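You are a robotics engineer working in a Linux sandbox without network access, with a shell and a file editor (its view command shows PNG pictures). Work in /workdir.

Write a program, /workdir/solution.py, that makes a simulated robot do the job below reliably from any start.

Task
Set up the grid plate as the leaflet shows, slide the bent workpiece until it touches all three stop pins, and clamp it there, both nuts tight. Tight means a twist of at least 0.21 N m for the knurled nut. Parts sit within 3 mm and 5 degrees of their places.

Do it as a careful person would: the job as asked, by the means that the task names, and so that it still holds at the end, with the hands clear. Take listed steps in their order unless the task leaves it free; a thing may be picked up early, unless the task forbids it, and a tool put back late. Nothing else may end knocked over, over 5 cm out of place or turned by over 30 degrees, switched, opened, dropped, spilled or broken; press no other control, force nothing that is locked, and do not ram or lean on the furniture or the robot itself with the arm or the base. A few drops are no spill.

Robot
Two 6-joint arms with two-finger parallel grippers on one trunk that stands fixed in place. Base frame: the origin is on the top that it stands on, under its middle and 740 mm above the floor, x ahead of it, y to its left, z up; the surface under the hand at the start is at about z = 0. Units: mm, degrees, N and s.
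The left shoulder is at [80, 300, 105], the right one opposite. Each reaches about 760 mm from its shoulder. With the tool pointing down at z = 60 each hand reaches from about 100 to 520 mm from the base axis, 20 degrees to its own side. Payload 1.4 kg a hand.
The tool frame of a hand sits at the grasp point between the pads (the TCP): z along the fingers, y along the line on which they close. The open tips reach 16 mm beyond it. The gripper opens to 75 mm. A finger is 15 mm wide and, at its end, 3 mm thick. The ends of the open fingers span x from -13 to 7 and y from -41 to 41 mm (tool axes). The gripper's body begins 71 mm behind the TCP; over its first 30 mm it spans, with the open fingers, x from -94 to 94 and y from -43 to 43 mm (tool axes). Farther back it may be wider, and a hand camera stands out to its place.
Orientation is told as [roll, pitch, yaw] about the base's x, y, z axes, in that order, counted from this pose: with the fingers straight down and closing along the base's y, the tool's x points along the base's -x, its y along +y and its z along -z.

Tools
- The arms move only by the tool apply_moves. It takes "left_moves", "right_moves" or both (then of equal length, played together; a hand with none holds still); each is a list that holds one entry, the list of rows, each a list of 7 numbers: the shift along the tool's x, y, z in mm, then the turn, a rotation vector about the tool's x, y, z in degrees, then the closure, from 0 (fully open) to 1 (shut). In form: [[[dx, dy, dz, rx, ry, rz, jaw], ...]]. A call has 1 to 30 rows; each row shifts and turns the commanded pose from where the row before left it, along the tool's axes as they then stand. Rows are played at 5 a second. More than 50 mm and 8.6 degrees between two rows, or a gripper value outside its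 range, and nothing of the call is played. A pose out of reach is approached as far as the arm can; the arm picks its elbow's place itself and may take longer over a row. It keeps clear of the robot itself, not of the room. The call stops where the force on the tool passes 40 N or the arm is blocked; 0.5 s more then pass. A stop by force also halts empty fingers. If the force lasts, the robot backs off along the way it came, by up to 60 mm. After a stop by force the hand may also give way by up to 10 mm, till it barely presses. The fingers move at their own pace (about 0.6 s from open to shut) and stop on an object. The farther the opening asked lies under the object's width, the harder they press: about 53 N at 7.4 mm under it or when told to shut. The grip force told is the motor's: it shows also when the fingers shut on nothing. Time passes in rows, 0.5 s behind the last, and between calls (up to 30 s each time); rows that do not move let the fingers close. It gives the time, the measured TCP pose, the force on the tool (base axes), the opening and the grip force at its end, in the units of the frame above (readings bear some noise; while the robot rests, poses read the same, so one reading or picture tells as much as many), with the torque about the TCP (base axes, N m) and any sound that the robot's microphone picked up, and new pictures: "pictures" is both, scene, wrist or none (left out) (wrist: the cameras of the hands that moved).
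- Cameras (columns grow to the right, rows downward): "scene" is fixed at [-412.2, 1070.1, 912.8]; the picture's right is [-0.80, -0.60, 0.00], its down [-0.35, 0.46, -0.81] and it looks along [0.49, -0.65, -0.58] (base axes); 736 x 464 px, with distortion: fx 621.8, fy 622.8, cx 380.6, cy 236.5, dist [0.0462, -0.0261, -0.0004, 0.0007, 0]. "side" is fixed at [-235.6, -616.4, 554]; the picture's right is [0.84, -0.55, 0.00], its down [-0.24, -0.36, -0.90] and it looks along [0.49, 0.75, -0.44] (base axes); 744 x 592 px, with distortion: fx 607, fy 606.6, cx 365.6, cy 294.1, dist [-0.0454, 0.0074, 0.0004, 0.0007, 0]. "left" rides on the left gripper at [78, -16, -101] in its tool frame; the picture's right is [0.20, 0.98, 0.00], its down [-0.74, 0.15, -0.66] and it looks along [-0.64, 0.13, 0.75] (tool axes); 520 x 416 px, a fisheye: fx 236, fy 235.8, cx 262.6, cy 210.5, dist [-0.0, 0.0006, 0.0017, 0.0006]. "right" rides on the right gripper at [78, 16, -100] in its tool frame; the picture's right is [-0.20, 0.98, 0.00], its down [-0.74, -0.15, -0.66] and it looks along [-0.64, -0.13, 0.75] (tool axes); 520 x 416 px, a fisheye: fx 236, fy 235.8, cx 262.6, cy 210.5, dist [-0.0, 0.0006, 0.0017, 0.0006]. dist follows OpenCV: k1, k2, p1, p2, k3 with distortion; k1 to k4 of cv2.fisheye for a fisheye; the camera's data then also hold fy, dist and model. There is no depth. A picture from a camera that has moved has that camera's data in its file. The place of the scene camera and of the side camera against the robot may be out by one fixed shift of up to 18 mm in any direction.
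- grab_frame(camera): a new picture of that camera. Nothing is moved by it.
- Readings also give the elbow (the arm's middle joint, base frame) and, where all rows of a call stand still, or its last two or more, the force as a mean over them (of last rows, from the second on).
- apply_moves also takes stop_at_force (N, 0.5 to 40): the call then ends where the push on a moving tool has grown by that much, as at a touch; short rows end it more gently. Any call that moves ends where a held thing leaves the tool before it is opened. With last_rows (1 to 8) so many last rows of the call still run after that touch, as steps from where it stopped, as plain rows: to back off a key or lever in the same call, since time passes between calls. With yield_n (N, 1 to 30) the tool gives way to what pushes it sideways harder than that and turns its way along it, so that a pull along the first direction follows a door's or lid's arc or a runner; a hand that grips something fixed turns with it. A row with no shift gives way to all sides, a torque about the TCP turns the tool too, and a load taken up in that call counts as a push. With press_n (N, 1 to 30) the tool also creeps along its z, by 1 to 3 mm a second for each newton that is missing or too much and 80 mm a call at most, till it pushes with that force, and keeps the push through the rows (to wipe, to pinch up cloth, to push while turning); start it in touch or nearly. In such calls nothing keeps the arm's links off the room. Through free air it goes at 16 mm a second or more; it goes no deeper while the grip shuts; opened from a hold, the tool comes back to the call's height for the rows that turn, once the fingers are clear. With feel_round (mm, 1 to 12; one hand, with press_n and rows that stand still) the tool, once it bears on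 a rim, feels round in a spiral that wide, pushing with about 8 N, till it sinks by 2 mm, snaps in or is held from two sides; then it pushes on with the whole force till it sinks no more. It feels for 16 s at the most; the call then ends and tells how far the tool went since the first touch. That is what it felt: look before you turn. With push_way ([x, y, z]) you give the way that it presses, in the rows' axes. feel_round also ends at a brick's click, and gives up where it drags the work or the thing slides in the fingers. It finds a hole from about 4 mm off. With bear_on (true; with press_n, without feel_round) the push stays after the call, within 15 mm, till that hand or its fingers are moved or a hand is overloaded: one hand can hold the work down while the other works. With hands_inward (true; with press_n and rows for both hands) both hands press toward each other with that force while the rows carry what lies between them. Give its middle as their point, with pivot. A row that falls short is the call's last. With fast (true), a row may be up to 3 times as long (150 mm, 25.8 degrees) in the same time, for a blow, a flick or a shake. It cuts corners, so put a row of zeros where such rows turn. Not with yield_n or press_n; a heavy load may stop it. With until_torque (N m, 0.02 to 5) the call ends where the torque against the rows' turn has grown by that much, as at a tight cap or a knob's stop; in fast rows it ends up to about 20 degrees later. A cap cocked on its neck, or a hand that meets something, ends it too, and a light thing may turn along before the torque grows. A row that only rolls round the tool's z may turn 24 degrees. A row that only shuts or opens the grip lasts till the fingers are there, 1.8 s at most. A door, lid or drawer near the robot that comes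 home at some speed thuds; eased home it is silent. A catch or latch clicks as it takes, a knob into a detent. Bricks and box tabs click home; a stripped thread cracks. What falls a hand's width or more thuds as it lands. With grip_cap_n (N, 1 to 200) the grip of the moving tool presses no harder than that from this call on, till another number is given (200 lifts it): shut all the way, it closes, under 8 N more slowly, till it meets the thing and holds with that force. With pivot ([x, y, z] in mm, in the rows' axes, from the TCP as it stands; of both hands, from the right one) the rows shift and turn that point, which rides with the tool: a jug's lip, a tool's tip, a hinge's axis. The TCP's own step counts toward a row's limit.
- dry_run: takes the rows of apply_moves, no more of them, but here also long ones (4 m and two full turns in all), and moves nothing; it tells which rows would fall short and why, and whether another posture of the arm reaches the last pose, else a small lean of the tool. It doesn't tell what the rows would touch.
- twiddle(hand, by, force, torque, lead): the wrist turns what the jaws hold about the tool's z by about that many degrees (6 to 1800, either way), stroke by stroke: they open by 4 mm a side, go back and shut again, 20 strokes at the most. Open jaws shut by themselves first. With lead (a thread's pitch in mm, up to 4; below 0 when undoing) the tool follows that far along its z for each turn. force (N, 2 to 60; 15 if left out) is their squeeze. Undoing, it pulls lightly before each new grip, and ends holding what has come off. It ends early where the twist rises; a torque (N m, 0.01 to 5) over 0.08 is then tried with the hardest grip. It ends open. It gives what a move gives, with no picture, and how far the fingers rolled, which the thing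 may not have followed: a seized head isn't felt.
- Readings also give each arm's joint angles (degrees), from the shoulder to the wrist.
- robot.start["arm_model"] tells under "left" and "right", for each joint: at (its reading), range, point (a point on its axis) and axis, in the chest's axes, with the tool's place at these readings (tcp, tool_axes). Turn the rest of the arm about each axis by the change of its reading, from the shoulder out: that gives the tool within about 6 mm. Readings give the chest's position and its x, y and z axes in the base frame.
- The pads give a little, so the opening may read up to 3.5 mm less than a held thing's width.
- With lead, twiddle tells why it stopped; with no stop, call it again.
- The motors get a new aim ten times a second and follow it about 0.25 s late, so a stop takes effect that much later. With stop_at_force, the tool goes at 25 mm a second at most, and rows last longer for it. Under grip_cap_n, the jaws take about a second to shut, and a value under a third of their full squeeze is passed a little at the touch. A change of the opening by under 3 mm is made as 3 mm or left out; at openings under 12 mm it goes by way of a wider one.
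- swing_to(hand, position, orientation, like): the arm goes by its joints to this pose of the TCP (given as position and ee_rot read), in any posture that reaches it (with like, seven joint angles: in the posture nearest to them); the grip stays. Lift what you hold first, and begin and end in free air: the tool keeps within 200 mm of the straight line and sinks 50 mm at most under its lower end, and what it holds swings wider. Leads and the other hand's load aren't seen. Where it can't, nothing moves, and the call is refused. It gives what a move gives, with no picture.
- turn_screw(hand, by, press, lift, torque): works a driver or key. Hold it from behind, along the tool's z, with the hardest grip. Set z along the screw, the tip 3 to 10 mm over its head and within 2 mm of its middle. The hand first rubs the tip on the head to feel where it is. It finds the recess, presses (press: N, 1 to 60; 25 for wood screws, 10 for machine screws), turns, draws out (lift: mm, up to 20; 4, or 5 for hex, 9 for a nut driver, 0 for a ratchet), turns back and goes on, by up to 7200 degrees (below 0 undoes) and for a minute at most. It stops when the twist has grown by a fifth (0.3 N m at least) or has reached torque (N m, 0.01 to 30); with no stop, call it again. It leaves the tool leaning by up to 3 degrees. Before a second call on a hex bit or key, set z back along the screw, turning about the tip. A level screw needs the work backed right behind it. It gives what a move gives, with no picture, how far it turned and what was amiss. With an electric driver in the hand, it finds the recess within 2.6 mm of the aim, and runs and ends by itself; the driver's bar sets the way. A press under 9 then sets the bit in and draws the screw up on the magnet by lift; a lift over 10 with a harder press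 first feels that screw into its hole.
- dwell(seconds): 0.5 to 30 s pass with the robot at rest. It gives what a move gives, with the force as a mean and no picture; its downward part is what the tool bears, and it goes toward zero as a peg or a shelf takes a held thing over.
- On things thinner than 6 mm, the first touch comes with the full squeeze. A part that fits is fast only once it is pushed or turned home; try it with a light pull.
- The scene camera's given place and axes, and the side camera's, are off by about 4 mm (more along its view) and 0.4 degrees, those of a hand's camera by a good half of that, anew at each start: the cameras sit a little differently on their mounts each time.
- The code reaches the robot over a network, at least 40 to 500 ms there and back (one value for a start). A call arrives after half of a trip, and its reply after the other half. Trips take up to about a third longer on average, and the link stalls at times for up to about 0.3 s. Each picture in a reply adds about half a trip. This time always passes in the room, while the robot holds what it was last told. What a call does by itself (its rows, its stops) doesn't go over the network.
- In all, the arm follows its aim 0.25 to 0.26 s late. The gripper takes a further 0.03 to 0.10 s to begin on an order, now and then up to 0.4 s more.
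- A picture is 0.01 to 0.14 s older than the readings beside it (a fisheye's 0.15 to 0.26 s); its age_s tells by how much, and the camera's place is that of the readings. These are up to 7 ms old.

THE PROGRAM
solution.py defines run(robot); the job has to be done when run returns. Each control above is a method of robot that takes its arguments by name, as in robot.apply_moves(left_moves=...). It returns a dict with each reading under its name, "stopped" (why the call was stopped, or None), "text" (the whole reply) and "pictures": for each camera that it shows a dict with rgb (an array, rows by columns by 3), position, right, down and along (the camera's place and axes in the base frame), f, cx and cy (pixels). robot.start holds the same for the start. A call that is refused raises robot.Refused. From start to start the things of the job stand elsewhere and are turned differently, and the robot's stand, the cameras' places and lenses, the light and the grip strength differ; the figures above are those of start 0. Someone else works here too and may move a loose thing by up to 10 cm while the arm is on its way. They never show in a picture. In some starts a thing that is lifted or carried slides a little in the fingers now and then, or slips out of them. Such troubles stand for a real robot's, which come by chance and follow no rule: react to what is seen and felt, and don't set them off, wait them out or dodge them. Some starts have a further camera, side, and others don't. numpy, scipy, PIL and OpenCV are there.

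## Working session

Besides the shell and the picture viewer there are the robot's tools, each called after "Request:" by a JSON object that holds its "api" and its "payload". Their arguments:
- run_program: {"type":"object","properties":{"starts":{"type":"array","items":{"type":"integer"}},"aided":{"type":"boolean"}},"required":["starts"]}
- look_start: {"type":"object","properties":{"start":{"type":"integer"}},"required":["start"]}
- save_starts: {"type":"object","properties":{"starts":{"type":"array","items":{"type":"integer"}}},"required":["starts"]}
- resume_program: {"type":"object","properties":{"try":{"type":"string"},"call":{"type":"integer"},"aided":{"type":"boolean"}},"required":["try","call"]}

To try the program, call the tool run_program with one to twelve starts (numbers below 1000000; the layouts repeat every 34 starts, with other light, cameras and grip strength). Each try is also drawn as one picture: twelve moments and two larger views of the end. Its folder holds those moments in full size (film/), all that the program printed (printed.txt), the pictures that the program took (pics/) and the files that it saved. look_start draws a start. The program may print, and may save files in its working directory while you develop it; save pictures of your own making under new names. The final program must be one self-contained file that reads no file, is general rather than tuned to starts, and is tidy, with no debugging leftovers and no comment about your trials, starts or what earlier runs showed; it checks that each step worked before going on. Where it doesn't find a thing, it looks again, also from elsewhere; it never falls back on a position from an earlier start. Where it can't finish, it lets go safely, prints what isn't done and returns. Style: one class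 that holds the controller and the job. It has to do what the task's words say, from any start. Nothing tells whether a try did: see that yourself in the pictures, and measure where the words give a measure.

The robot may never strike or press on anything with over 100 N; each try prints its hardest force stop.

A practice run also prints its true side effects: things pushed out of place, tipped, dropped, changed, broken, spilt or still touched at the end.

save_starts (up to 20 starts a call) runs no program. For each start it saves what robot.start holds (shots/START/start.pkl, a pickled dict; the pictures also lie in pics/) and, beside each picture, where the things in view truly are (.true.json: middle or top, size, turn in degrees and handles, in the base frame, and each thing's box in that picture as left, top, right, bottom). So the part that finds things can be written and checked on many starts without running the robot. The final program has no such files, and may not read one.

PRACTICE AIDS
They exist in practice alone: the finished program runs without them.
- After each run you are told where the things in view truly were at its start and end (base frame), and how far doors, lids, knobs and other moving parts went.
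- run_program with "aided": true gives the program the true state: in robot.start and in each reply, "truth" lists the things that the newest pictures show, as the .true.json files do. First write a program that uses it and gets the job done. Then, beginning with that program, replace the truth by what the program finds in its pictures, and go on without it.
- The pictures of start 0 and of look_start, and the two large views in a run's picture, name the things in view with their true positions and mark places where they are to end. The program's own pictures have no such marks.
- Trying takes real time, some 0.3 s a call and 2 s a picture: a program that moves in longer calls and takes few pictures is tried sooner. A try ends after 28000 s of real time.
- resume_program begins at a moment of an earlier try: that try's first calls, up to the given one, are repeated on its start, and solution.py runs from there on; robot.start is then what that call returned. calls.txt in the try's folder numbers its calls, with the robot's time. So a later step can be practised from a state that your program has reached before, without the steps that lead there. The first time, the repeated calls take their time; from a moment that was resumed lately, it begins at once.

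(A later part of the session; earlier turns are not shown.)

```bash
cd /workdir && cat src/b_tparts.py src/b_vjob.py
```

```text
def lathe(*profile, sides=24):
    """The corners of a turned piece from its (radius, height) pairs."""
    circle = turn(Z, np.arange(sides) * 360 / sides)[:, :, 0]
    return np.vstack([circle * radius + height * Z for radius, height in profile])


def ramp(value, low, high):
    return np.clip((value - low) / (high - low), 0, 1)


def tint(view, colour):
    """How well each pixel of a picture shows a colour, from 0 to 1."""
    if colour not in view.tints:
        red, blue = view.hue[..., 0], view.hue[..., 1]
        plain = ramp(np.hypot(red - MAT_HUE[0], blue - MAT_HUE[1]), 0.12, 0.24) * ramp(np.hypot(red, blue), 0.34, 0.24)
        shade = cv2.GaussianBlur(view.light, (0, 0), 0.7) - view.mat_light
        dark = ramp(shade, -0.55, -0.9) * ramp(np.hypot(red, blue) + 0.3 * np.minimum(shade + 1, 0), 0.5, 0.35)
        view.tints[colour] = np.uint8(255.5 * {
            "blue": lambda: ramp(blue - red, 0.4, 0.7) * ramp(blue, 0.05, 0.25),
            "brass": lambda: ramp(blue, -0.32, -0.55) * ramp(red + 0.2 * blue, 0.35, 0.2),
            "orange": lambda: ramp(red + 0.2 * blue, 0.25, 0.5),
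            "black": lambda: np.maximum(plain * ramp(shade, 0.5, 0.2), dark),
            "steel": lambda: plain,
            "white": lambda: plain * ramp(shade, 0.3, 0.7),
            "mat": lambda: cv2.erode((view.mat & (shade > -1.3)).view(np.uint8), np.ones((2, 2))),
            "any": lambda: ramp(np.hypot(red - MAT_HUE[0], blue - MAT_HUE[1]), 0.12, 0.24),
        }[colour]())
    return view.tints[colour] / np.float32(255)


def grasp_table(closing, headings, anchors, depths, contact):
    """Tool poses in a part's frame that close on its contact points, and their costs."""
    rotations = (turn(closing, np.arange(-180, 180, 7.5))[:, None] @ turn(Z, headings) @ DOWN).reshape(-1, 3, 3)
    tools = np.concatenate([pose(rotations, anchor - rotations @ [1 - depth / 4, 0, 16 - depth])
                            for anchor in np.array(anchors, float) for depth in depths])
    x, _, z = np.moveaxis(place(np.linalg.inv(tools), np.array(contact, float)), -1, 0)
    front, back, _ = finger_slice(16 - z)
    held = (z < 15) & (z > -14) & (x < front - 1) & (x > back + 1)
    length = np.sqrt(12 * sum(np.ma.array(v, mask=~held).var(1).filled(0) for v in (x, z)))
    bite = np.max(np.where(held, 16 - z, 0), 1)
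    good = length > 5
    return tools[good], 8 / length[good] + 8 / bite[good]


def part_kind(name, pieces, bores, width, grasps, stances, closing=None):
    """A kind of part: its convex pieces with their colours, its bores (x, y, top, radius), how it is gripped,
    and how it can lie on the bench (turn, cost of leaving it so). Turned parts have no closing way of their own."""
    corners, solids, balls = np.vstack([points for _, points in pieces]), [], []
    for _, points in pieces:
        low, high = points.min(0), points.max(0)
        half, radius = (high - low) / 2, 0.0
        if closing is None:
            half, radius = half * Z, half[0]
        solids.append(solid(pose(position=(low + high) / 2), half, radius))
        rim = [np.linspace(a, b, int((b - a) / 18) + 2) for a, b in zip(low, high)]
        balls += [(x, y, z, 1) for x in rim[0] for y in rim[1] for z in rim[2]]
    stances = [(pose(rotation, -(corners @ rotation.T)[:, 2].min() * Z), cost) for rotation, cost in stances]
    return Record(name=name, pieces=pieces, bores=bores, width=width, grasps=grasps[0], grasp_costs=grasps[1],
                  stances=stances, closing=closing, corners=corners, solids=solids, balls=np.array(balls),
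                  hand=hand_balls(width + JAW_ROOM, width), colour=pieces[0][0], anchor=grasps[0][:, :3, 3].mean(0),
                  size=np.linalg.norm(np.ptp(corners, axis=0)), middle=(pieces[0][1].min(0) + pieces[0][1].max(0)) / 2,
                  spins=pose(turn(Z, np.arange(0, 360, 15 if closing is None else 360))))


def round_grasps(low, high, heights):
    return grasp_table(Y, [0], np.outer(heights, Z), (4, 6, 9, 12), np.outer(np.arange(low, high + 0.1), Z))


UPRIGHT, FLIPPED, LYING = turn(Y, [0, 180, 90])
PEG = lathe((3.8, 0), (4.8, 1), (4.8, PEG_LENGTH))
STRAP_SIDE = ((-12.8, 0), (-12.8, 9.85), (24, 9.85), (45.4, 4.1), (45.4, 0))
PAD = part_kind("pad", [("blue", lathe((12.8, 14), (12.8, 28.1), (11.9, 29))), ("any", PEG)], [], 26,
                round_grasps(14, 28, (19, 21.5, 24)), [(UPRIGHT, 4), (FLIPPED, 0), (LYING, 1)])
PIN = part_kind("pin", [("brass", lathe((7.85, 14), (7.85, 54.4), (6.3, 56))), ("brass", PEG)], [], 16,
                round_grasps(14, 54, (20, 29, 38, 47)), [(UPRIGHT, 12), (LYING, 3)])
SLEEVE = part_kind("sleeve", [("black", lathe((8.7, 0), (9.45, 0.7), (9.45, 16.3), (8.7, 17)))],
                   [(0, 0, 17, 4.8)], 18.7, round_grasps(1, 16, (7, 10)), [(UPRIGHT, 0), (LYING, 6)])
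NUT = part_kind("nut", [("black", lathe((14.7, 5), (14.7, 17))), ("black", lathe((8, 0), (8, 5)))],
                [(0, 0, 17, 4.2)], 29.5, round_grasps(5, 17, (11,)), [(UPRIGHT, 0), (FLIPPED, 0), (LYING, 3)])
STRAP = part_kind("strap", [("orange", np.array([[x, y, z] for x in (-10.75, 10.75) for y, z in STRAP_SIDE]))],
                  [(0, 0, 9.85, 4.65)], 22,
                  grasp_table(X, [90, -90], [(0, 3, 5)], (2, 3, 4.5, 7),
                              [(0, y, z) for y in range(-12, 23, 2) for z in range(1, 10, 2)]),
                  [(UPRIGHT, 0), (FLIPPED, 0), (turn(X, 90), 6)], X)
WORKPIECE = part_kind("workpiece",
                      [("steel", box((-70, -45, 0), (70, 45, 2))), ("steel", box((-70, 43, 0), (70, 45, 34)))],
                      [(-50, 12, 2, 4.5), (50, 12, 2, 4.5)], 2,
                      grasp_table(Y, [0, 180], [(0, 44, 22)], (6, 11),
                                  [(x, 44, z) for x in range(-24, 25, 3) for z in range(4, 35, 3)]),
                      [(UPRIGHT, 0)], Y)
KINDS = (WORKPIECE, PAD, PIN, STRAP, NUT, SLEEVE)
PINCHES = (turn(Z, np.arange(0, 360, 10))[:, None, None] @ turn(X, np.arange(-24, 25, 12))[:, None]
           @ turn(Y, np.arange(-62, 41, 6)) @ DOWN).reshape(-1, 3, 3)


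def new_part(kind, at, score):
    """A part: its pose, how well it was recognised, its failed grasps, its pose in a hand, that hand's pose
    as it took it, and its entry in the fixture."""
    return Record(kind=kind, at=at, score=score, tries=0, grip=None, source=None, home=None)


def alike(kind):
    return [other for other in KINDS if other.colour == kind.colour]


def twist(kind, a, b):
    """The angle between two poses of a part, as far as it can be told."""
    if kind.closing is not None:
        return np.linalg.norm(as_change(np.linalg.inv(a) @ b)[3:])
    along = a[:3, 2] @ b[:3, 2]
    return np.degrees(np.arccos(np.clip(abs(along) if kind is SLEEVE else along, -1, 1)))


def distinct(guesses, angle, count):
    """The first few guesses that differ in kind or by more than an angle."""
    out = []
    for guess in guesses:
        if len(out) == count or guess.score < 0.05:
            break
        if all(guess.kind is not other.kind or twist(guess.kind, guess.at, other.at) > angle for other in out):
            out.append(guess)
    return out


def leans(part):
    return max(part.at[2, :3] @ stance[2, :3] for stance, _ in part.kind.stances) < 0.99 and (
        part.kind.closing is not None or 0.14 < abs(part.at[2, 2]) < 0.99)


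def resting_spread(part, spread, height=2):
    """How far a part that rests on something may be from its pose: shifts and turns."""
    even = part.kind.closing is None and abs(part.at[2, 2]) > 0.9
    return [spread, spread, height, 0.7, 0.7, 1 if even else 2 * spread]


def grounded(view, part, at):
    """A pose of a part, moved along the line of sight till it is as low as the part stands."""
    sight = place(at, part.kind.middle) - view.camera[:3, 3]
    rise = place(part.at, part.kind.corners)[:, 2].min() - place(at, part.kind.corners)[:, 2].min()
    return shifted(at, sight * rise / sight[2])


def way_up(view, nut, at):
    """A standing nut's true pose. Its outline is the same either way up, but a collar on top lifts its dark bore."""
    def brightness(at):
        upright = at[2, 2] > 0
        return sample(view.light, project(view, place(at, lathe((2.2, 17 * upright))))).mean() - 0.2 * upright

    return min((at, grounded(view, nut, at @ pose(FLIPPED, 22 * Z))), key=brightness)


def part_pieces(part):
    return [place(part.at, corners) for _, corners in part.kind.pieces]


def middle(part):
    return place(part.at, part.kind.middle)


def part_solids(part):
    return [solid(part.at @ shape.at, shape.half, shape.radius) for shape in part.kind.solids]


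def load_balls(part):
    return np.c_[place(part.grip, part.kind.balls[:, :3]), part.kind.balls[:, 3]]


def hover(tools):
    """Where the open fingers come from on their way to a grasp."""
    return shifted(tools, HOVER * unit(Z - tools[..., :3, 2]))


def passages(stop, tools):
    """The poses that the tool passes on its ways to a stop and from it."""
    return np.array([hover(tools), (tools + hover(tools)) / 2, tools, shifted(tools, stop.rise * Z)])


def likeness(tools, earlier, stop):
    """For each earlier tool pose near a stop, the distances of some tool poses from it and their alignment, up to 3."""
    for tool in earlier:
        if np.linalg.norm((tool - stop.at)[:3, 3]) < 130:
            yield np.linalg.norm((tools - tool)[:, :3, 3], axis=1), (tools * tool)[:, :3, :3].sum((1, 2))


def pinches(part, share):
    """Tool poses with a spot along a part between their tips, how wide the part is there, and how deep they bite."""
    kind, corners = part.kind, place(part.at, part.kind.corners)
    spans, slopes = np.ptp(kind.corners, axis=0), np.abs(PINCHES[:, 2, 1])
    spot = place(part.at, kind.middle + share * spans * (spans == spans.max()))
    tools = pose(PINCHES, spot) @ pose(position=(-1, 0, -13))
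    few = corners[::1 + len(corners) // 24]
    inside = np.unique(np.linspace(few[:, None], few, 12).reshape(-1, 3).round(), axis=0)[::1 + len(few) // 6]
    widths = np.zeros(len(tools))
    for _ in range(2):
        lowest = (tools[:, 2] @ HAND_EXTREMES).min(1) - slopes * (widths / 2 + 12)
        tools = shifted(tools, np.outer(np.maximum(1.5 - lowest, 0), Z))
        x, y, z = np.moveaxis(place(np.linalg.inv(tools), inside), -1, 0)
        front, back, _ = finger_slice(16 - z)
        between = np.ma.array(y, mask=(z > 19) | (x > front + 3) | (x < back - 4))
        low, high = between.min(1).filled(0), between.max(1).filled(0)
        tools, widths = shifted(tools, PINCHES[:, :, 1] * (low + high)[:, None] / 2), high - low
    return tools, widths, corners[:, 2].max() - tools[:, 2] @ [1, 0, 16, 1] - slopes * widths / 2


def squares(kind, grip):
    """Whether fingers that shut on a part at a pose in the hand turn it square to them."""
    way = grip[1, :3]
    along = np.hypot(*way[:2]) if kind.closing is None else abs(way @ kind.closing)
    return along > (0.4 if kind in (PIN, WORKPIECE) else 0.8)


def squared(kind, grip):
    """A part's pose in the hand once the shut fingers have squared and centred it."""
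    way, anchor = grip[1, :3], place(np.linalg.inv(grip), 6 * Z)
    if kind.closing is None:
        want, anchor = unit(way * [1, 1, 0]), anchor * Z
    else:
        want, anchor = kind.closing * np.sign(way @ kind.closing), anchor + (kind.anchor - anchor) * kind.closing
    rotation = grip[:3, :3] @ Rotation.from_rotvec(np.cross(want, way)).as_matrix()
    return pose(rotation, place(grip, anchor) * [1, 0, 1] - rotation @ anchor)


def outline(view, kind, at):
    """Points on a thing's outline and on the rims of its bores, their normals in the picture, and the colour inside."""
    rings, out = [], []
    for colour, corners in kind.pieces:
        corners = place(at, corners)
        ring = corners[cv2.convexHull(project(view, corners).astype(np.float32), returnPoints=False)[:, 0]]
        rings.append((colour, ring))
    facing = at[:3, 2] @ unit(view.camera[:3, 3] - at[:3, 3])
    for x, y, top, radius in kind.bores if abs(facing) > 0.35 else ():
        rings.append((None, place(at, lathe((radius, top * (facing > 0))) + [x, y, 0])))
    traced = []
    for colour, ring in rings:
        ring = np.vstack([ring, ring[:1]])
        length = np.r_[0, np.cumsum(np.linalg.norm(np.diff(project(view, ring), axis=0), axis=1) + 1e-6)]
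        stops = np.linspace(0, length[-1], int(np.clip(length[-1] / 2, 12, 110)), endpoint=False)
        points, ahead = (resample(ring, length, (stops + extra) % length[-1]) for extra in (0, 0.3))
        pixels = project(view, points)
        normals = unit(project(view, ahead) - pixels)[:, ::-1] * [1, -1]
        traced.append((colour, points, pixels, normals * np.sign(((pixels - pixels.mean(0)) * normals).sum())))
    for colour, points, pixels, normals in traced:
        keep = np.all([sample(view.free.view(np.uint8), pixels + normals * d) > 0 for d in (-1.5, 2.5)], 0)
        for _, _, around, _ in traced[not colour:len(kind.pieces)]:
            if around is not pixels:
                polygon = around.astype(np.float32)
                keep &= np.array([cv2.pointPolygonTest(polygon, p, True) < -0.3 for p in (pixels + normals).tolist()])
        if keep.any():
            out.append((colour, points[keep], pixels[keep], normals[keep]))
    return out


def find_edges(view, colour, pixels, normals, reach):
    """How far along each normal the nearest fitting edge lies, and how sure that is."""
    along = np.arange(-reach - 2, reach + 2.1, 0.5)
    line = pixels[:, None] + normals[:, None] * along[:, None]
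    side = normals[:, None, ::-1] * [0.8, -0.8]
    colours = np.sqrt(sum(sample(view.rgb.astype(np.float32), line + k * side) for k in (-1, 0, 1)) / 3)
    steps = np.array([values[:, 6:-2] - values[:, 2:-6] for values in (colours, colours ** 3.6)])
    if colour == "brass":
        own = unit((colours ** 3.6 * sample(tint(view, colour), line)[..., None] ** 4).sum((0, 1)))
        steps[1] -= (steps[1] @ own)[..., None] * own
    strength, sharp = np.sqrt(steps.mean(-1) ** 2 + 9 * steps.var(-1))
    score = strength / (strength + 1.0)
    if colour:
        match = sample(tint(view, colour), line)
        inside, outside = match[:, :-8], match[:, 8:]
        score = score * (0.15 + inside) * (1.2 - outside * (colour != "steel" or reach > 2.5))
    best = np.clip((score * (1 - 0.35 * (along[4:-4] / reach) ** 2)).argmax(1), 1, score.shape[1] - 2)
    sure = np.minimum(score[np.arange(len(best)), best] / 0.4, 1)
    for values in (strength, sharp, sharp, sharp):
        around = np.take_along_axis(values, best[:, None] + [-1, 0, 1], 1)
        best = np.clip(best + around.argmax(1) - 1, 1, score.shape[1] - 2)
    around = np.take_along_axis(sharp, best[:, None] + [-1, 0, 1], 1)
    return along[best + 4] + 0.5 * peak_offset(*around.T), sure * (around.argmax(1) == 1)


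REACHES = (22, 14, 9, 6, 4, 3, 2, 2)


def fit_outline(views, kind, at, frame, spread, reaches):
    """Moves a thing, by shifts and turns in a frame's axes that are likely within a spread, till its outline fits."""
    x, spread, local = np.zeros(7), np.r_[spread, 0.35], np.linalg.inv(frame) @ at
    quality, error = 0.0, spread
    for reach in reaches:
        now, rows, misses, weights = frame @ nudge(x), [], [], []
        for view in views:
            for colour, points, pixels, normals in outline(view, kind, now @ local):
                offset, sure = find_edges(view, colour, pixels, normals, reach)
                moves = np.concatenate([np.broadcast_to(frame[:3, :3].T[:, None], (3, len(points), 3)),
                                        np.radians(np.cross(frame[:3, :3].T[:, None], points - now[:3, 3]))])
                slopes = ((project(view, points + 0.1 * moves) - pixels) * normals).sum(-1).T / 0.1
                rows.append(np.c_[slopes, np.full(len(points), 1.0 if colour else -1.0)])
                misses.append(offset - rows[-1][:, 6] * x[6])
                weights.append(sure)
        if not rows:
            break
        rows, misses, weights, step = np.vstack(rows), np.concatenate(misses), np.concatenate(weights), np.zeros(7)
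        for scale in (reach, reach / 2, max(reach / 4, 0.5), max(reach / 4, 0.5)):
            trust = weights / (1 + ((misses - rows @ step) / scale) ** 2) / 0.8 ** 2
            normal = rows.T @ (rows * trust[:, None]) + np.diag(spread ** -2.0)
            step = np.linalg.solve(normal, rows.T @ (trust * misses) - x / spread ** 2)
        x = x + step
        quality = np.sum(np.sqrt(weights) * (np.abs(misses - rows @ step) < 1.0)) / max(len(misses), 20)
        error = np.sqrt(np.diag(np.linalg.inv(normal)))
    return Record(at=frame @ nudge(x) @ local, quality=quality, change=x, error=error)



def cheapest_chain(table, stop_costs, grasp_costs, holder):
    """The cost and the (stop, arm, grasp) steps of the best way to stop 0, from stop 1 or from an arm's last grasp.
    The table holds the cost of each stop for each arm and grasp."""
    to_go, rounds = np.where(np.arange(len(table)), np.inf, 0.0), []
    for _ in range(4):
        leaving = table + to_go[:, None, None]
        taking = (table + leaving.min(0) + grasp_costs).reshape(len(table), -1)
        rounds.append((leaving, taking))
        to_go = np.r_[0, (taking.min(1) + stop_costs)[1:]]
    if holder is None:
        total, hold = taking[1].min(), divmod(taking[1].argmin(), table.shape[2])
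        steps = [(1, *hold)]
    else:
        steps, hold = [], (holder, table.shape[2] - 1)
        total = leaving[:, hold[0], hold[1]].min()
    if not np.isfinite(total):
        return total, []
    for k in range(3, -1, -1):
        stop = rounds[k][0][:, hold[0], hold[1]].argmin()
        steps.append((stop, *hold))
        if stop == 0:
            return total, steps
        hold = divmod(rounds[k - 1][1][stop].argmin(), table.shape[2])
        steps.append((stop, *hold))


# The leaflet: each part, the hole that it goes to, and its place from there in the plate's frame.
FIXTURE = [Record(kind=kind, hole=hole, at=pose(position=GRID[hole] + offset)) for kind, holes, offset in (
    (PAD, ("C3", "E3", "D2"), (0, 0, -PEG_LENGTH)), (PIN, ("B3", "C4", "E4"), (0, 0, -PEG_LENGTH)),
    (WORKPIECE, ("D3",), (-2, -13, 15)), (SLEEVE, STUDS, (0, 0, 0)), (STRAP, STUDS, (0, 0, 17)),
    (NUT, STUDS, (0, 0, 27))) for hole in holes]
OFF_THE_PINS, TOUCH, DECK_TOP = np.array([8.0, -9, 0]), 0.5, PLATE_TOP + 17
THREAD_PITCH, THREAD_LENGTH, NUT_GRIP, NUT_OPENING = 1.25, 7.5, 22.5, NUT.width + 12
NOSE_GRASPS = pose(turn(Z, 90) @ DOWN, [(0, y, 18.5) for y in (25, 28, 31)])
# The last joint is a spring: trailing its aim by TIGHT_LAG it twists with about 0.6 N m, by LEAST_LAG with 0.4 N m.
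TIGHT_LAG, LEAST_LAG = 4.6, 3.2
```

```bash
cd /workdir && cat src/b_umap.py src/d_cal.py src/f_find.py src/z_run.py
```

```text
CELL, MAP_LOW, MAP_HIGH = 4.0, np.array([-160.0, -900]), np.array([880.0, 900])
CELLS = np.stack(np.broadcast_arrays(np.arange(MAP_LOW[0], MAP_HIGH[0], CELL),
                                     np.arange(MAP_LOW[1], MAP_HIGH[1], CELL)[:, None], 0.0), -1)
LEVELS, SOME_MAT = (5, 24), 0.04
LEAFLET_HALF, LEAFLET_LEAN, RACK_HALF = 210.0, 32.0, np.array([84.0, 60, 23])
CLUTTER_HEIGHT, BIN_HEIGHT, BEHIND = 62.0, 130.0, -90.0


def disc(radius):
    return cv2.getStructuringElement(cv2.MORPH_ELLIPSE, (2 * round(radius / CELL) + 1,) * 2)


def cells_near(point, reach):
    low, high = (np.maximum((point[:2] + way - MAP_LOW) / CELL, 0).astype(int) for way in (-reach, reach))
    return CELLS[low[1]:high[1], low[0]:high[0]]


def grown(mask, radius):
    return cv2.dilate(mask.view(np.uint8), disc(radius)) > 0


def opened(mask, radius):
    return grown(~grown(~mask, radius), radius)


def islands(mask):
    """The connected patches of a map, each with its middle and its length."""
    count, labels = cv2.connectedComponents(mask.view(np.uint8))
    for island in (labels == k for k in range(1, count)):
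        yield island, CELLS[island].mean(0), max(cv2.minAreaRect(CELLS[island][:, :2].astype(np.float32))[1])


def footprint(shapes, margin):
    """The cells of the bench map that lie within a margin of some solids."""
    mask = np.zeros(CELLS.shape[:2], bool)
    for shape in shapes:
        near = np.abs(CELLS[..., :2] - shape.at[:2, 3]).max(-1) < np.linalg.norm(shape.half) + shape.radius + margin
        mask[near] |= np.minimum(gap(shape, CELLS[near] + Z), gap(shape, CELLS[near] + 20 * Z)) < margin
    return mask


def on_map(layer, points):
    cell = np.clip((points[..., :2] - MAP_LOW) / CELL, 0, np.array(layer.shape[::-1]) - 1)
    return map_coordinates(layer, [cell[..., 1], cell[..., 0]], order=1)


def overhead(views, cells, colours):
    """For each colour, how much the pictures show it at each cell. Near pictures count most."""
    total, weight = np.zeros((len(colours), *cells.shape[:2]), np.float32), 1e-3
    for view in views:
        pixels, sight = project(view, cells), cells - view.camera[:3, 3]
        distance = np.linalg.norm(sight, axis=-1)
        steep = sight[..., 2] < -0.33 * distance
        seen = (sample(view.free.view(np.uint8), pixels) > 0) * steep * (300 / distance) ** 2
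        total += seen * np.array([sample(tint(view, colour), pixels) for colour in colours])
        weight = weight + seen
    return dict(zip(colours, total / weight))


def best_fit(terms, spots, headings):
    """The level pose, of those at spots with headings, at which patterns of points meet the highest values on maps."""
    poses = pose(turn(Z, headings), spots[:, None]).reshape(-1, 4, 4)
    terms = [(layer.astype(np.float32), points) for layer, points in terms]
    scores = np.concatenate([np.mean([on_map(layer, place(batch, points)).mean(1) for layer, points in terms], 0)
                             for batch in np.array_split(poses, len(poses) // 2000 + 1)])
    return poses[scores.argmax()], scores.max()


def dots(xs, ys):
    return np.array([[x, y, 0.0] for x in xs for y in ys])


def find_leaflet(clear, white):
    """The leaflet's stand: a white face that leans back from a straight foot with free bench before and beside it."""
    soft = cv2.GaussianBlur(clear.astype(np.float32), (0, 0), 6)
    behind = cv2.blur(white * ~clear, (25, 25)) > 0.1
    edge = ~clear & grown(clear, 4) & behind & (np.abs(soft - 0.5) < 0.15)
    if not edge.any():
        return []
    back = heading(-np.stack(np.gradient(soft)[::-1], -1)[edge])
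    along = np.linspace(-200, 200, 21)
    terms = [(clear, dots((-3, -7), along)), (~clear, dots((2, 6), along)), (white, dots((20, 60, 100), along[::2])),
             (clear, dots((10, 25), (-222, -216, 216, 222)))]
    foot, score = best_fit(terms, CELLS[edge], back[:, None] + np.arange(-4, 5))
    face = solid(foot @ pose(turn(Y, LEAFLET_LEAN)) @ pose(position=(56, 0, 160)), (60, LEAFLET_HALF + 6, 165))
    return [face] if score > 0.7 else []


def find_rack(black):
    """The low black block beside the plate, from a map at the height of its top."""
    heart = ~grown(black < 0.4, 44) & (cv2.blur(black, (70, 70)) < 0.6)
    if not heart.any():
        return []
    terms = [(layer, border(9, 7) * (RACK_HALF + side * step))
             for layer, side in ((black, -1), (1 - black, 1)) for step in (2, 8)]
    at, score = best_fit(terms, CELLS[heart][:3000], np.arange(0, 180, 3)[None])
    return [solid(at, RACK_HALF)] if score > 0.68 else []


def patch(mask, height):
    """Cells of the bench map that things of at most some height stand on."""
    outside, inside = (cv2.distanceTransform(m.view(np.uint8), cv2.DIST_L2, 5) for m in (~mask, mask))
    return Record(distances=CELL * np.minimum(outside - inside - 1, 500), height=height)


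def silhouettes(view, kind, at, centre, step, half):
    """A part's silhouette on a level grid round a centre: that of its own colour, and that of its other pieces."""
    masks, eye = np.zeros((2, 2 * half + 1, 2 * half + 1), np.float32), view.camera[:3, 3]
    pieces = [(colour, place(at, corners) - eye) for colour, corners in kind.pieces]
    for colour, ways in sorted(pieces, key=lambda piece: -np.linalg.norm(piece[1].mean(0))):
        ring = cv2.convexHull((8 * ((cast(view, ways, centre[2]) - centre)[:, :2] / step + half)).astype(np.int32))
        for mask, own in zip(masks, (True, False)):
            cv2.fillConvexPoly(mask, ring, float((colour == kind.colour) == own), cv2.LINE_4, 3)
    return masks


def match(views, kind, centre, trials, slack=8):
    """Scores up to 1 for trial poses, each shifted to where its silhouette covers the part's colour best."""
    step, half = max(kind.size / 36, 1.0), 28
    span = step * np.arange(-half - slack, half + slack + 1)
    grid = centre + np.stack(np.broadcast_arrays(span, span[:, None], 0.0), -1)
    gain, shown = 0, 0.15
    for view in views:
        pixels = project(view, grid)
        seen = sample(view.free.astype(np.float32), pixels)
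        layers = np.array([seen * sample(tint(view, colour), pixels) for colour in (kind.colour, "any")] + [seen])
        windows = np.lib.stride_tricks.sliding_window_view(layers, (3, 2 * half + 1, 2 * half + 1))[0]
        own, rest = np.stack([silhouettes(view, kind, at, centre, step, half) for at in trials], 1)
        ring, area = maximum_filter(own, (1, 9, 9)) - own, (own + rest).sum((1, 2)) + 1
        patterns = np.stack([2 * own - ring, 1.5 * rest, -own - 0.5 * rest], 1).reshape(len(trials), -1) / area[:, None]
        fit = (patterns @ windows.reshape(-1, patterns.shape[1]).T).reshape(len(trials), *windows.shape[:2])
        gain = gain + (fit + maximum_filter(fit, (1, 3, 3))) / 2
        shown = shown + (seen[slack:-slack, slack:-slack] * (own + rest)).sum((1, 2)) / area
    rows, columns = np.unravel_index(gain.reshape(len(trials), -1).argmax(1), gain.shape[1:])
    shifts = step * np.c_[columns - slack, rows - slack, 0 * rows]
    return gain.max((1, 2)) / np.maximum(shown, 0.8), shifted(np.array(trials), shifts)

    # ---- Calibration

    def camera(self, arm, q, slack, errors=None):
        errors = arm.errors if errors is None else errors
        tool = base_error(arm.side, errors) @ chain(arm.side, q + joint_errors(errors, q, slack))[0]
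        return tool @ nudge([0, 0, errors[12], *errors[9:12]]) @ arm.mount

    def develop(self, view):
        """Adds to a picture its colours, the camera's pose and the mask of what the hand leaves in sight."""
        arm = view.arm
        logs = np.log(view.rgb * arm.gains + 4, dtype=np.float32)
        soft = np.log(cv2.GaussianBlur(view.rgb * arm.gains, (0, 0), 1.1) + 4)
        view.light, view.hue = logs.mean(2), soft[..., ::2] - soft[..., 1:2]
        view.mat = np.linalg.norm(view.hue - MAT_HUE, axis=-1) < 0.17
        view.grey = (np.linalg.norm(view.hue, axis=-1) < 0.22) & ~view.mat
        view.tints, view.camera = {}, nudge([0, 0, 0, *arm.errors[9:12]]) @ arm.mount
        rows, columns = np.indices(view.mat.shape)
        view.lit = (np.hypot(columns - view.lens[2], rows - view.lens[3]) < 254) & (np.minimum(rows, columns) > 1)
        view.free = view.lit & ~cover(view, hand_pieces(view.width), 3)
        view.camera = self.camera(arm, view.q, view.slack)
        on_mat = view.light[view.mat & view.free]
        view.mat_light = np.median(on_mat) if len(on_mat) > 500 else np.log(70)
        return view

    def learn_camera(self, arm, views):
        """Finds a camera's colour cast from the hand's grey, and its true place from the open fingers."""
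        mean = np.mean([view.rgb for view in views], 0).astype(np.float32)
        grey = mean[370:410, 230:290].mean((0, 1))
        arm.gains = grey.mean() / grey
        image = cv2.GaussianBlur(np.sqrt(mean * arm.gains), (0, 0), 0.7)
        image = image.mean(2) + 2 * np.abs(image[..., 1] - image[..., 0])
        half, depth = views[0].width / 2, np.arange(2, 32, 2.0)
        edges = [np.c_[6.15 + 0 * depth, half + 3.05 + 0.143 * depth + 0.0015 * depth ** 2, 16 - depth],
                 np.linspace([4.7, half, 16], [-2, half, 16], 5),
                 np.linspace([6.15, half + 1.1, 16], [6.15, half + 2, 16], 3),
                 np.c_[-3.5 - 1.4 * depth, half + 0 * depth, 16 - 1.593 * depth - 0.011 * depth ** 2]]
        points, normals = [], []
        for sign in (1, -1):
            inner = project(views[0], np.array([0, sign * (half + 5), -8]), arm.mount)
            for edge in edges:
                pixels = project(views[0], edge * [1, sign, 1], arm.mount)
                normal = unit(np.gradient(pixels, axis=0)[:, ::-1] * [1, -1])
                points.append(edge * [1, sign, 1])
                normals.append(normal * np.sign((pixels.mean(0) - inner) @ normal.mean(0)))
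        points, normals, shift = np.vstack(points), np.vstack(normals), np.zeros(3)
        for reach in (14, 8, 5, 3, 2, 2):
            pixels = project(views[0], points - shift, arm.mount)
            along = np.arange(-reach - 1, reach + 1.1, 0.5)
            profile = sample(image, pixels[:, None] + normals[:, None] * along[:, None])
            rise = profile[:, 4:] - profile[:, :-4]
            best = np.clip(rise.argmax(1), 1, rise.shape[1] - 2)
            around = np.take_along_axis(rise, best[:, None] + [-1, 0, 1], 1).T
            seen = pixels + normals * (along[best + 2] + 0.5 * peak_offset(*around))[:, None]
            weight = np.clip(around[1] / 1.5, 0, 1) * (around[1] > 0.4)

            def misses(x):
                across = ((project(views[0], points - x, arm.mount) - seen) * normals).sum(1)
                return np.r_[weight * across, 0.05 * x]

            shift = least_squares(misses, shift, loss="cauchy", f_scale=max(0.4, reach / 4)).x
        arm.mount = shifted(arm.mount, shift)

    def add_sighting(self, view, fix):
        """Calibrates anew with the fit of the plate's holes in one more picture."""
        spread = 0.3 ** 2 * np.linalg.inv(fix.jacobian.T @ fix.jacobian) + np.diag([0.8] * 3 + [0.22] * 3) ** 2
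        view.arm.sightings.append(Record(q=view.q, slack=view.slack, pivot=fix.pivot, camera=fix.camera,
                                         weight=np.linalg.cholesky(np.linalg.inv(spread)).T))
        self.calibrate()
        view.camera = self.camera(view.arm, view.q, view.slack)

    def calibrate(self):
        """Fits both arms' errors and the plate's place to all sightings of the plate."""
        def plate_at(x):
            return pose(turn(Z, x[2]), [x[0], x[1], PLATE_TOP])

        def misses(x):
            out = []
            for arm, errors in zip(self.arms, x[3:].reshape(2, -1)):
                out.append((errors - ERROR_MEAN) / ERROR_SPREAD)
                if arm.sightings:
                    q, slack, pivot, camera, weight = stacks[arm.name]
                    holes = shifted(plate_at(x), -HOLE_DEPTH_SEEN * Z) @ pivot
                    seen = self.camera(arm, q, slack, errors) @ np.linalg.inv(camera) @ pivot
                    out.append(np.einsum("nij,nj->ni", weight, as_change(np.linalg.inv(holes) @ seen)).ravel())
            return np.concatenate(out)

        stacks = {arm.name: [np.array([getattr(s, key) for s in arm.sightings])
                             for key in ("q", "slack", "pivot", "camera", "weight")] for arm in self.arms}
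        guess = np.concatenate([self.plate[:2, 3], [heading(self.plate[:3, 0])], *[arm.errors for arm in self.arms]])
        fit = least_squares(misses, guess, loss="soft_l1", f_scale=2.5, ftol=1e-4)
        self.plate = plate_at(fit.x)
        for arm, errors in zip(self.arms, fit.x[3:].reshape(2, -1)):
            arm.errors, arm.base = errors, base_error(arm.side, errors)

    def sight_plate(self, view):
        """Calibrates with a picture if it shows enough of the plate to name its holes. Tells whether it does."""
        arm = view.arm
        view.camera = self.camera(arm, view.q, view.slack)
        expected = None if self.plate is None else np.linalg.inv(self.plate) @ view.camera
        fix = arm.sightings and find_holes(view, expected, 0.004) or lock_lattice(view)
        names = name_holes(view, fix) if fix else []
        if expected is not None:
            trust = 0.2 if arm.sightings else 0
            names = [(score - trust * np.linalg.norm((expected @ np.linalg.inv(camera))[:3, 3]), camera)
                     for score, camera in names if np.trace(camera[:3, :3].T @ expected[:3, :3]) > 2.7]
        names.sort(key=lambda entry: -entry[0])
        if len(names) < 2 or names[0][0] < max(0 if arm.sightings else 12, names[1][0] + 6):
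            return False
        fix = track_holes(view, names[0][1], HOLES, (4, 3))
        if fix is None or len(fix.holes) < 7 or fix.miss > 0.7:
            return False
        if self.plate is None:
            self.plate = view.camera @ np.linalg.inv(fix.camera)
        self.add_sighting(view, fix)
        return True

    # ---- Finding things

    def installed(self, kind):
        return [part for part in self.parts if part.home and part.kind is kind]

    def bare(self, view, but=None):
        """A picture without the robot, the leaflet and the known parts, but with what lies on the workpiece."""
        shapes = MAST + self.leaflet
        for arm, q in view.others:
            shapes += arm_solids(arm.side, q + arm.errors[:6])[:3 if arm is view.arm else None]
        pieces = [piece for part in self.parts if part is not but for piece in part_pieces(part)]
        pieces += [place(self.plate, GRID[name] + lathe((3, 0), (3, STUD_HEIGHT))) for name in STUDS]
        deck = cover(view, [part_pieces(part)[0] for part in self.installed(WORKPIECE)])
        above = [piece for piece in pieces if piece[:, 2].max() > DECK_TOP + 3]
        out = masked(view, shade_of(view, shapes) | cover(view, pieces, 3) & ~deck | cover(view, above, 3))
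        darker = cv2.morphologyEx(cv2.GaussianBlur(view.light, (0, 0), 1), cv2.MORPH_BLACKHAT, np.ones((61, 61)))
        on_plate = cover(view, [place(shape.at, box(-shape.half, shape.half)) for shape in FEET + [self.plate_solid()]])
        black = tint(view, "black") * np.where(on_plate, ramp(darker, 0.5, 0.9), 1)
        out.tints = {**view.tints, "black": np.uint8(255.5 * black)}
        return out

    def supports(self):
        """The solids on which a part could come to rest."""
        level = self.installed(PAD) + self.installed(WORKPIECE)
        return self.rack + [self.plate_solid()] + [part_solids(part)[0] for part in level]

    def trials(self, kind, view, point, leaning):
        """Poses in which a picture would show a part at a point, each with a handicap for being unlikely."""
        turns = [(stance[:3, :3], 0.01 * k + 0.005 * cost * bool(k)) for k, (stance, cost) in enumerate(kind.stances)]
        if leaning:
            axes, tilts = ([Y], (25, 45, 65, 115, 135)) if kind.closing is None else ([X, -X, Y, -Y], (18,))
            turns += [(turn(axis, tilt), 0.06) for axis in axes for tilt in tilts]
        floors = {0.0} | {round(top_of(shape)) for shape in self.supports() if gap(shape, point[None])[0] < 45}
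        out = []
        for rotation, handicap in turns:
            even = kind.closing is None and abs(rotation[2, 2]) > 0.99
            for turned in turn(Z, np.arange(0, 360, 360 if even else 15)) @ rotation:
                lowest = (kind.corners @ turned[2]).min()
                out += [(turned, floor - lowest, handicap) for floor in floors]
        if kind in (PAD, PIN) and PLATE_TOP in floors:
            out.append((np.eye(3), PLATE_TOP - PEG_LENGTH, -0.02))
        sight = point - view.camera[:3, 3]
        return [(pose(turned, cast(view, sight, z + turned[2] @ kind.middle) - turned @ kind.middle), handicap)
                for turned, z, handicap in out]

    def stands(self, part):
        """Whether a part could be at a pose: on free ground, not in or under anything, and borne by something."""
        corners, centre, supports = place(part.at, part.kind.corners), middle(part), self.supports()
        lowest = corners[:, 2].min()
        mapped = (MAP_LOW <= centre[:2]).all() and (centre[:2] <= MAP_HIGH).all()
        if not mapped or not on_map(self.ground.view(np.uint8), centre[None])[0]:
            return False
        if abs(lowest - PLATE_TOP + PEG_LENGTH) < 1 and part.kind in (PAD, PIN):
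            return np.linalg.norm(place(self.plate, HOLES) - centre * (X + Y) - PLATE_TOP * Z, axis=1).min() < 8
        under = np.array([[*centre[:2], lowest - 1]])
        bearers = [shape for shape in supports if not (part.kind.colour == "black" and shape in self.rack)]
        return (min(gap(shape, corners[corners[:, 2] > lowest + 4]).min() for shape in supports) > -4
                and min(gap(shape, np.linspace(centre, centre + 16 * Z, 17)).min() for shape in supports) > 0
                and (lowest < 2 or min(gap(shape, under)[0] for shape in bearers) < 0))

    def explain(self, views, kinds, point, leaning=False):
        """The kinds and poses that explain what the pictures show at a point, as parts with a score, best first."""
        def worth(view):
            sight = point - view.camera[:3, 3]
            around = project(view, point + dots((-0.4, 0, 0.4), (-0.4, 0, 0.4)) * kinds[0].size)
            in_sight = sample(view.free.astype(np.float32), around).mean()
            return in_sight ** 2 * np.maximum(-sight[2], 0) / np.linalg.norm(sight) ** 2.5

        views = sorted(views, key=worth, reverse=True)[:4]
        views = [view for view in views if worth(view) >= 0.3 * worth(views[0])]
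        out = []
        for kind in kinds:
            poses, handicaps = zip(*self.trials(kind, views[0], point, leaning))
            scores, poses = match(views, kind, point, poses)
            out += [new_part(kind, at, score) for at, score in zip(poses, scores - handicaps)]
        return filter(self.stands, sorted(out, key=lambda guess: -guess.score))

    def spots(self, views, colours, cells):
        """For each colour, the points at which the pictures agree on a patch of it, the clearest first."""
        out = {colour: [] for colour in colours}
        ground = on_map(self.ground.view(np.uint8), cells) > 0
        plate, rack = (on_map(footprint(shapes, 6).view(np.uint8), cells) > 0
                       for shapes in (FEET + [self.plate_solid()], self.rack))
        allowed = {"black": ~rack, "steel": ~grown(plate | rack, 12)}
        for level in LEVELS:
            points = cells + level * Z
            mean = overhead(views, points, colours + ["mat"])
            for colour in colours:
                size = 9.0 if colour == "steel" else 1.3
                shown = mean[colour] * ramp(mean["mat"], 0.6, 0.35) * ground * allowed.get(colour, 1)
                peak = cv2.GaussianBlur(shown, (0, 0), size) - cv2.GaussianBlur(shown, (0, 0), 4 * size)
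                found = (peak > 0.17 + 0.25 * plate * (colour == "black")) & (peak == cv2.dilate(peak, disc(6 * size)))
                out[colour] += zip(peak[found], points[found])
        return {colour: [point for _, point in sorted(out[colour], key=lambda entry: -entry[0])] for colour in colours}

    def recognise(self, views, kinds, cells=CELLS, but=None):
        """Parts in the pictures that are not known yet, of some kinds and their like in colour, best first."""
        views, found = [self.bare(view, but) for view in views], []
        for colour, points in self.spots(views, list(dict.fromkeys(kind.colour for kind in kinds)), cells).items():
            like, left = [kind for kind in KINDS if kind.colour == colour], views
            for point in points[:20]:
                if max(sample(view.free * tint(view, colour), project(view, point[None]))[0] for view in left) <= 0.2:
                    continue
                guess = next(self.explain(left, like, point), None)
                if colour != "black" and (guess is None or guess.score < 0.45):
                    guess = next(self.explain(left, like, point, True), None)
                if guess and guess.score > 0.15:
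                    found.append(guess)
                    left = [masked(view, cover(view, part_pieces(guess), 3)) for view in left]
        return sorted(found, key=lambda guess: -guess.score)

    def map_bench(self, views):
        """Finds where the bench is clear, the leaflet, the rack, the bin, and the ground on which parts can be."""
        low, high = (overhead(views, CELLS + level * Z, ("mat", "white", "black", "brass")) for level in LEVELS)
        self.clear = np.minimum(low["mat"], high["mat"]) > SOME_MAT
        fixed = MAST[:1] + FEET + [self.plate_solid()]
        known = footprint(fixed, 8)
        self.leaflet = find_leaflet((low["mat"] > SOME_MAT) | known, low["white"]) or self.leaflet
        self.rack = find_rack(ramp(high["black"], 0.55, 0.95) * ~known) or self.rack
        self.bin = grown(opened(low["brass"] > 0.5, 32), 24) & ~self.clear
        self.known = footprint(fixed + self.rack + self.leaflet, 12)
        large = [island for island, _, length in islands(opened(~self.clear & ~self.known, 8)) if length > 260]
        self.ground = ~grown(np.any(large + [self.bin], 0), 12) & ~footprint(MAST[:1] + self.leaflet, 6)

    def map_around(self, views, point):
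        """Clears the map round a point where near pictures show bare bench."""
        cells = cells_near(point, 130)
        seen = np.all([overhead(views, cells + level * Z, ["mat"])["mat"] > SOME_MAT for level in LEVELS], 0)
        columns, rows = ((cells[seen, :2] - MAP_LOW) / CELL).round().astype(int).T
        self.clear[rows, columns] = True
        self.map_clutter()

    def map_clutter(self, height=CLUTTER_HEIGHT):
        """Takes all that is neither clear nor known for an obstacle, but for the open floor behind the robot."""
        self.known |= footprint([shape for part in self.parts for shape in part_solids(part)], 14)
        rest = opened(~self.clear & ~self.known & (self.ground | (CELLS[..., 0] > BEHIND)), 4)
        self.furniture = self.leaflet + self.rack + [patch(rest, height), patch(self.bin, BIN_HEIGHT)]


def run(robot):
    Fixturer(robot).run()
```

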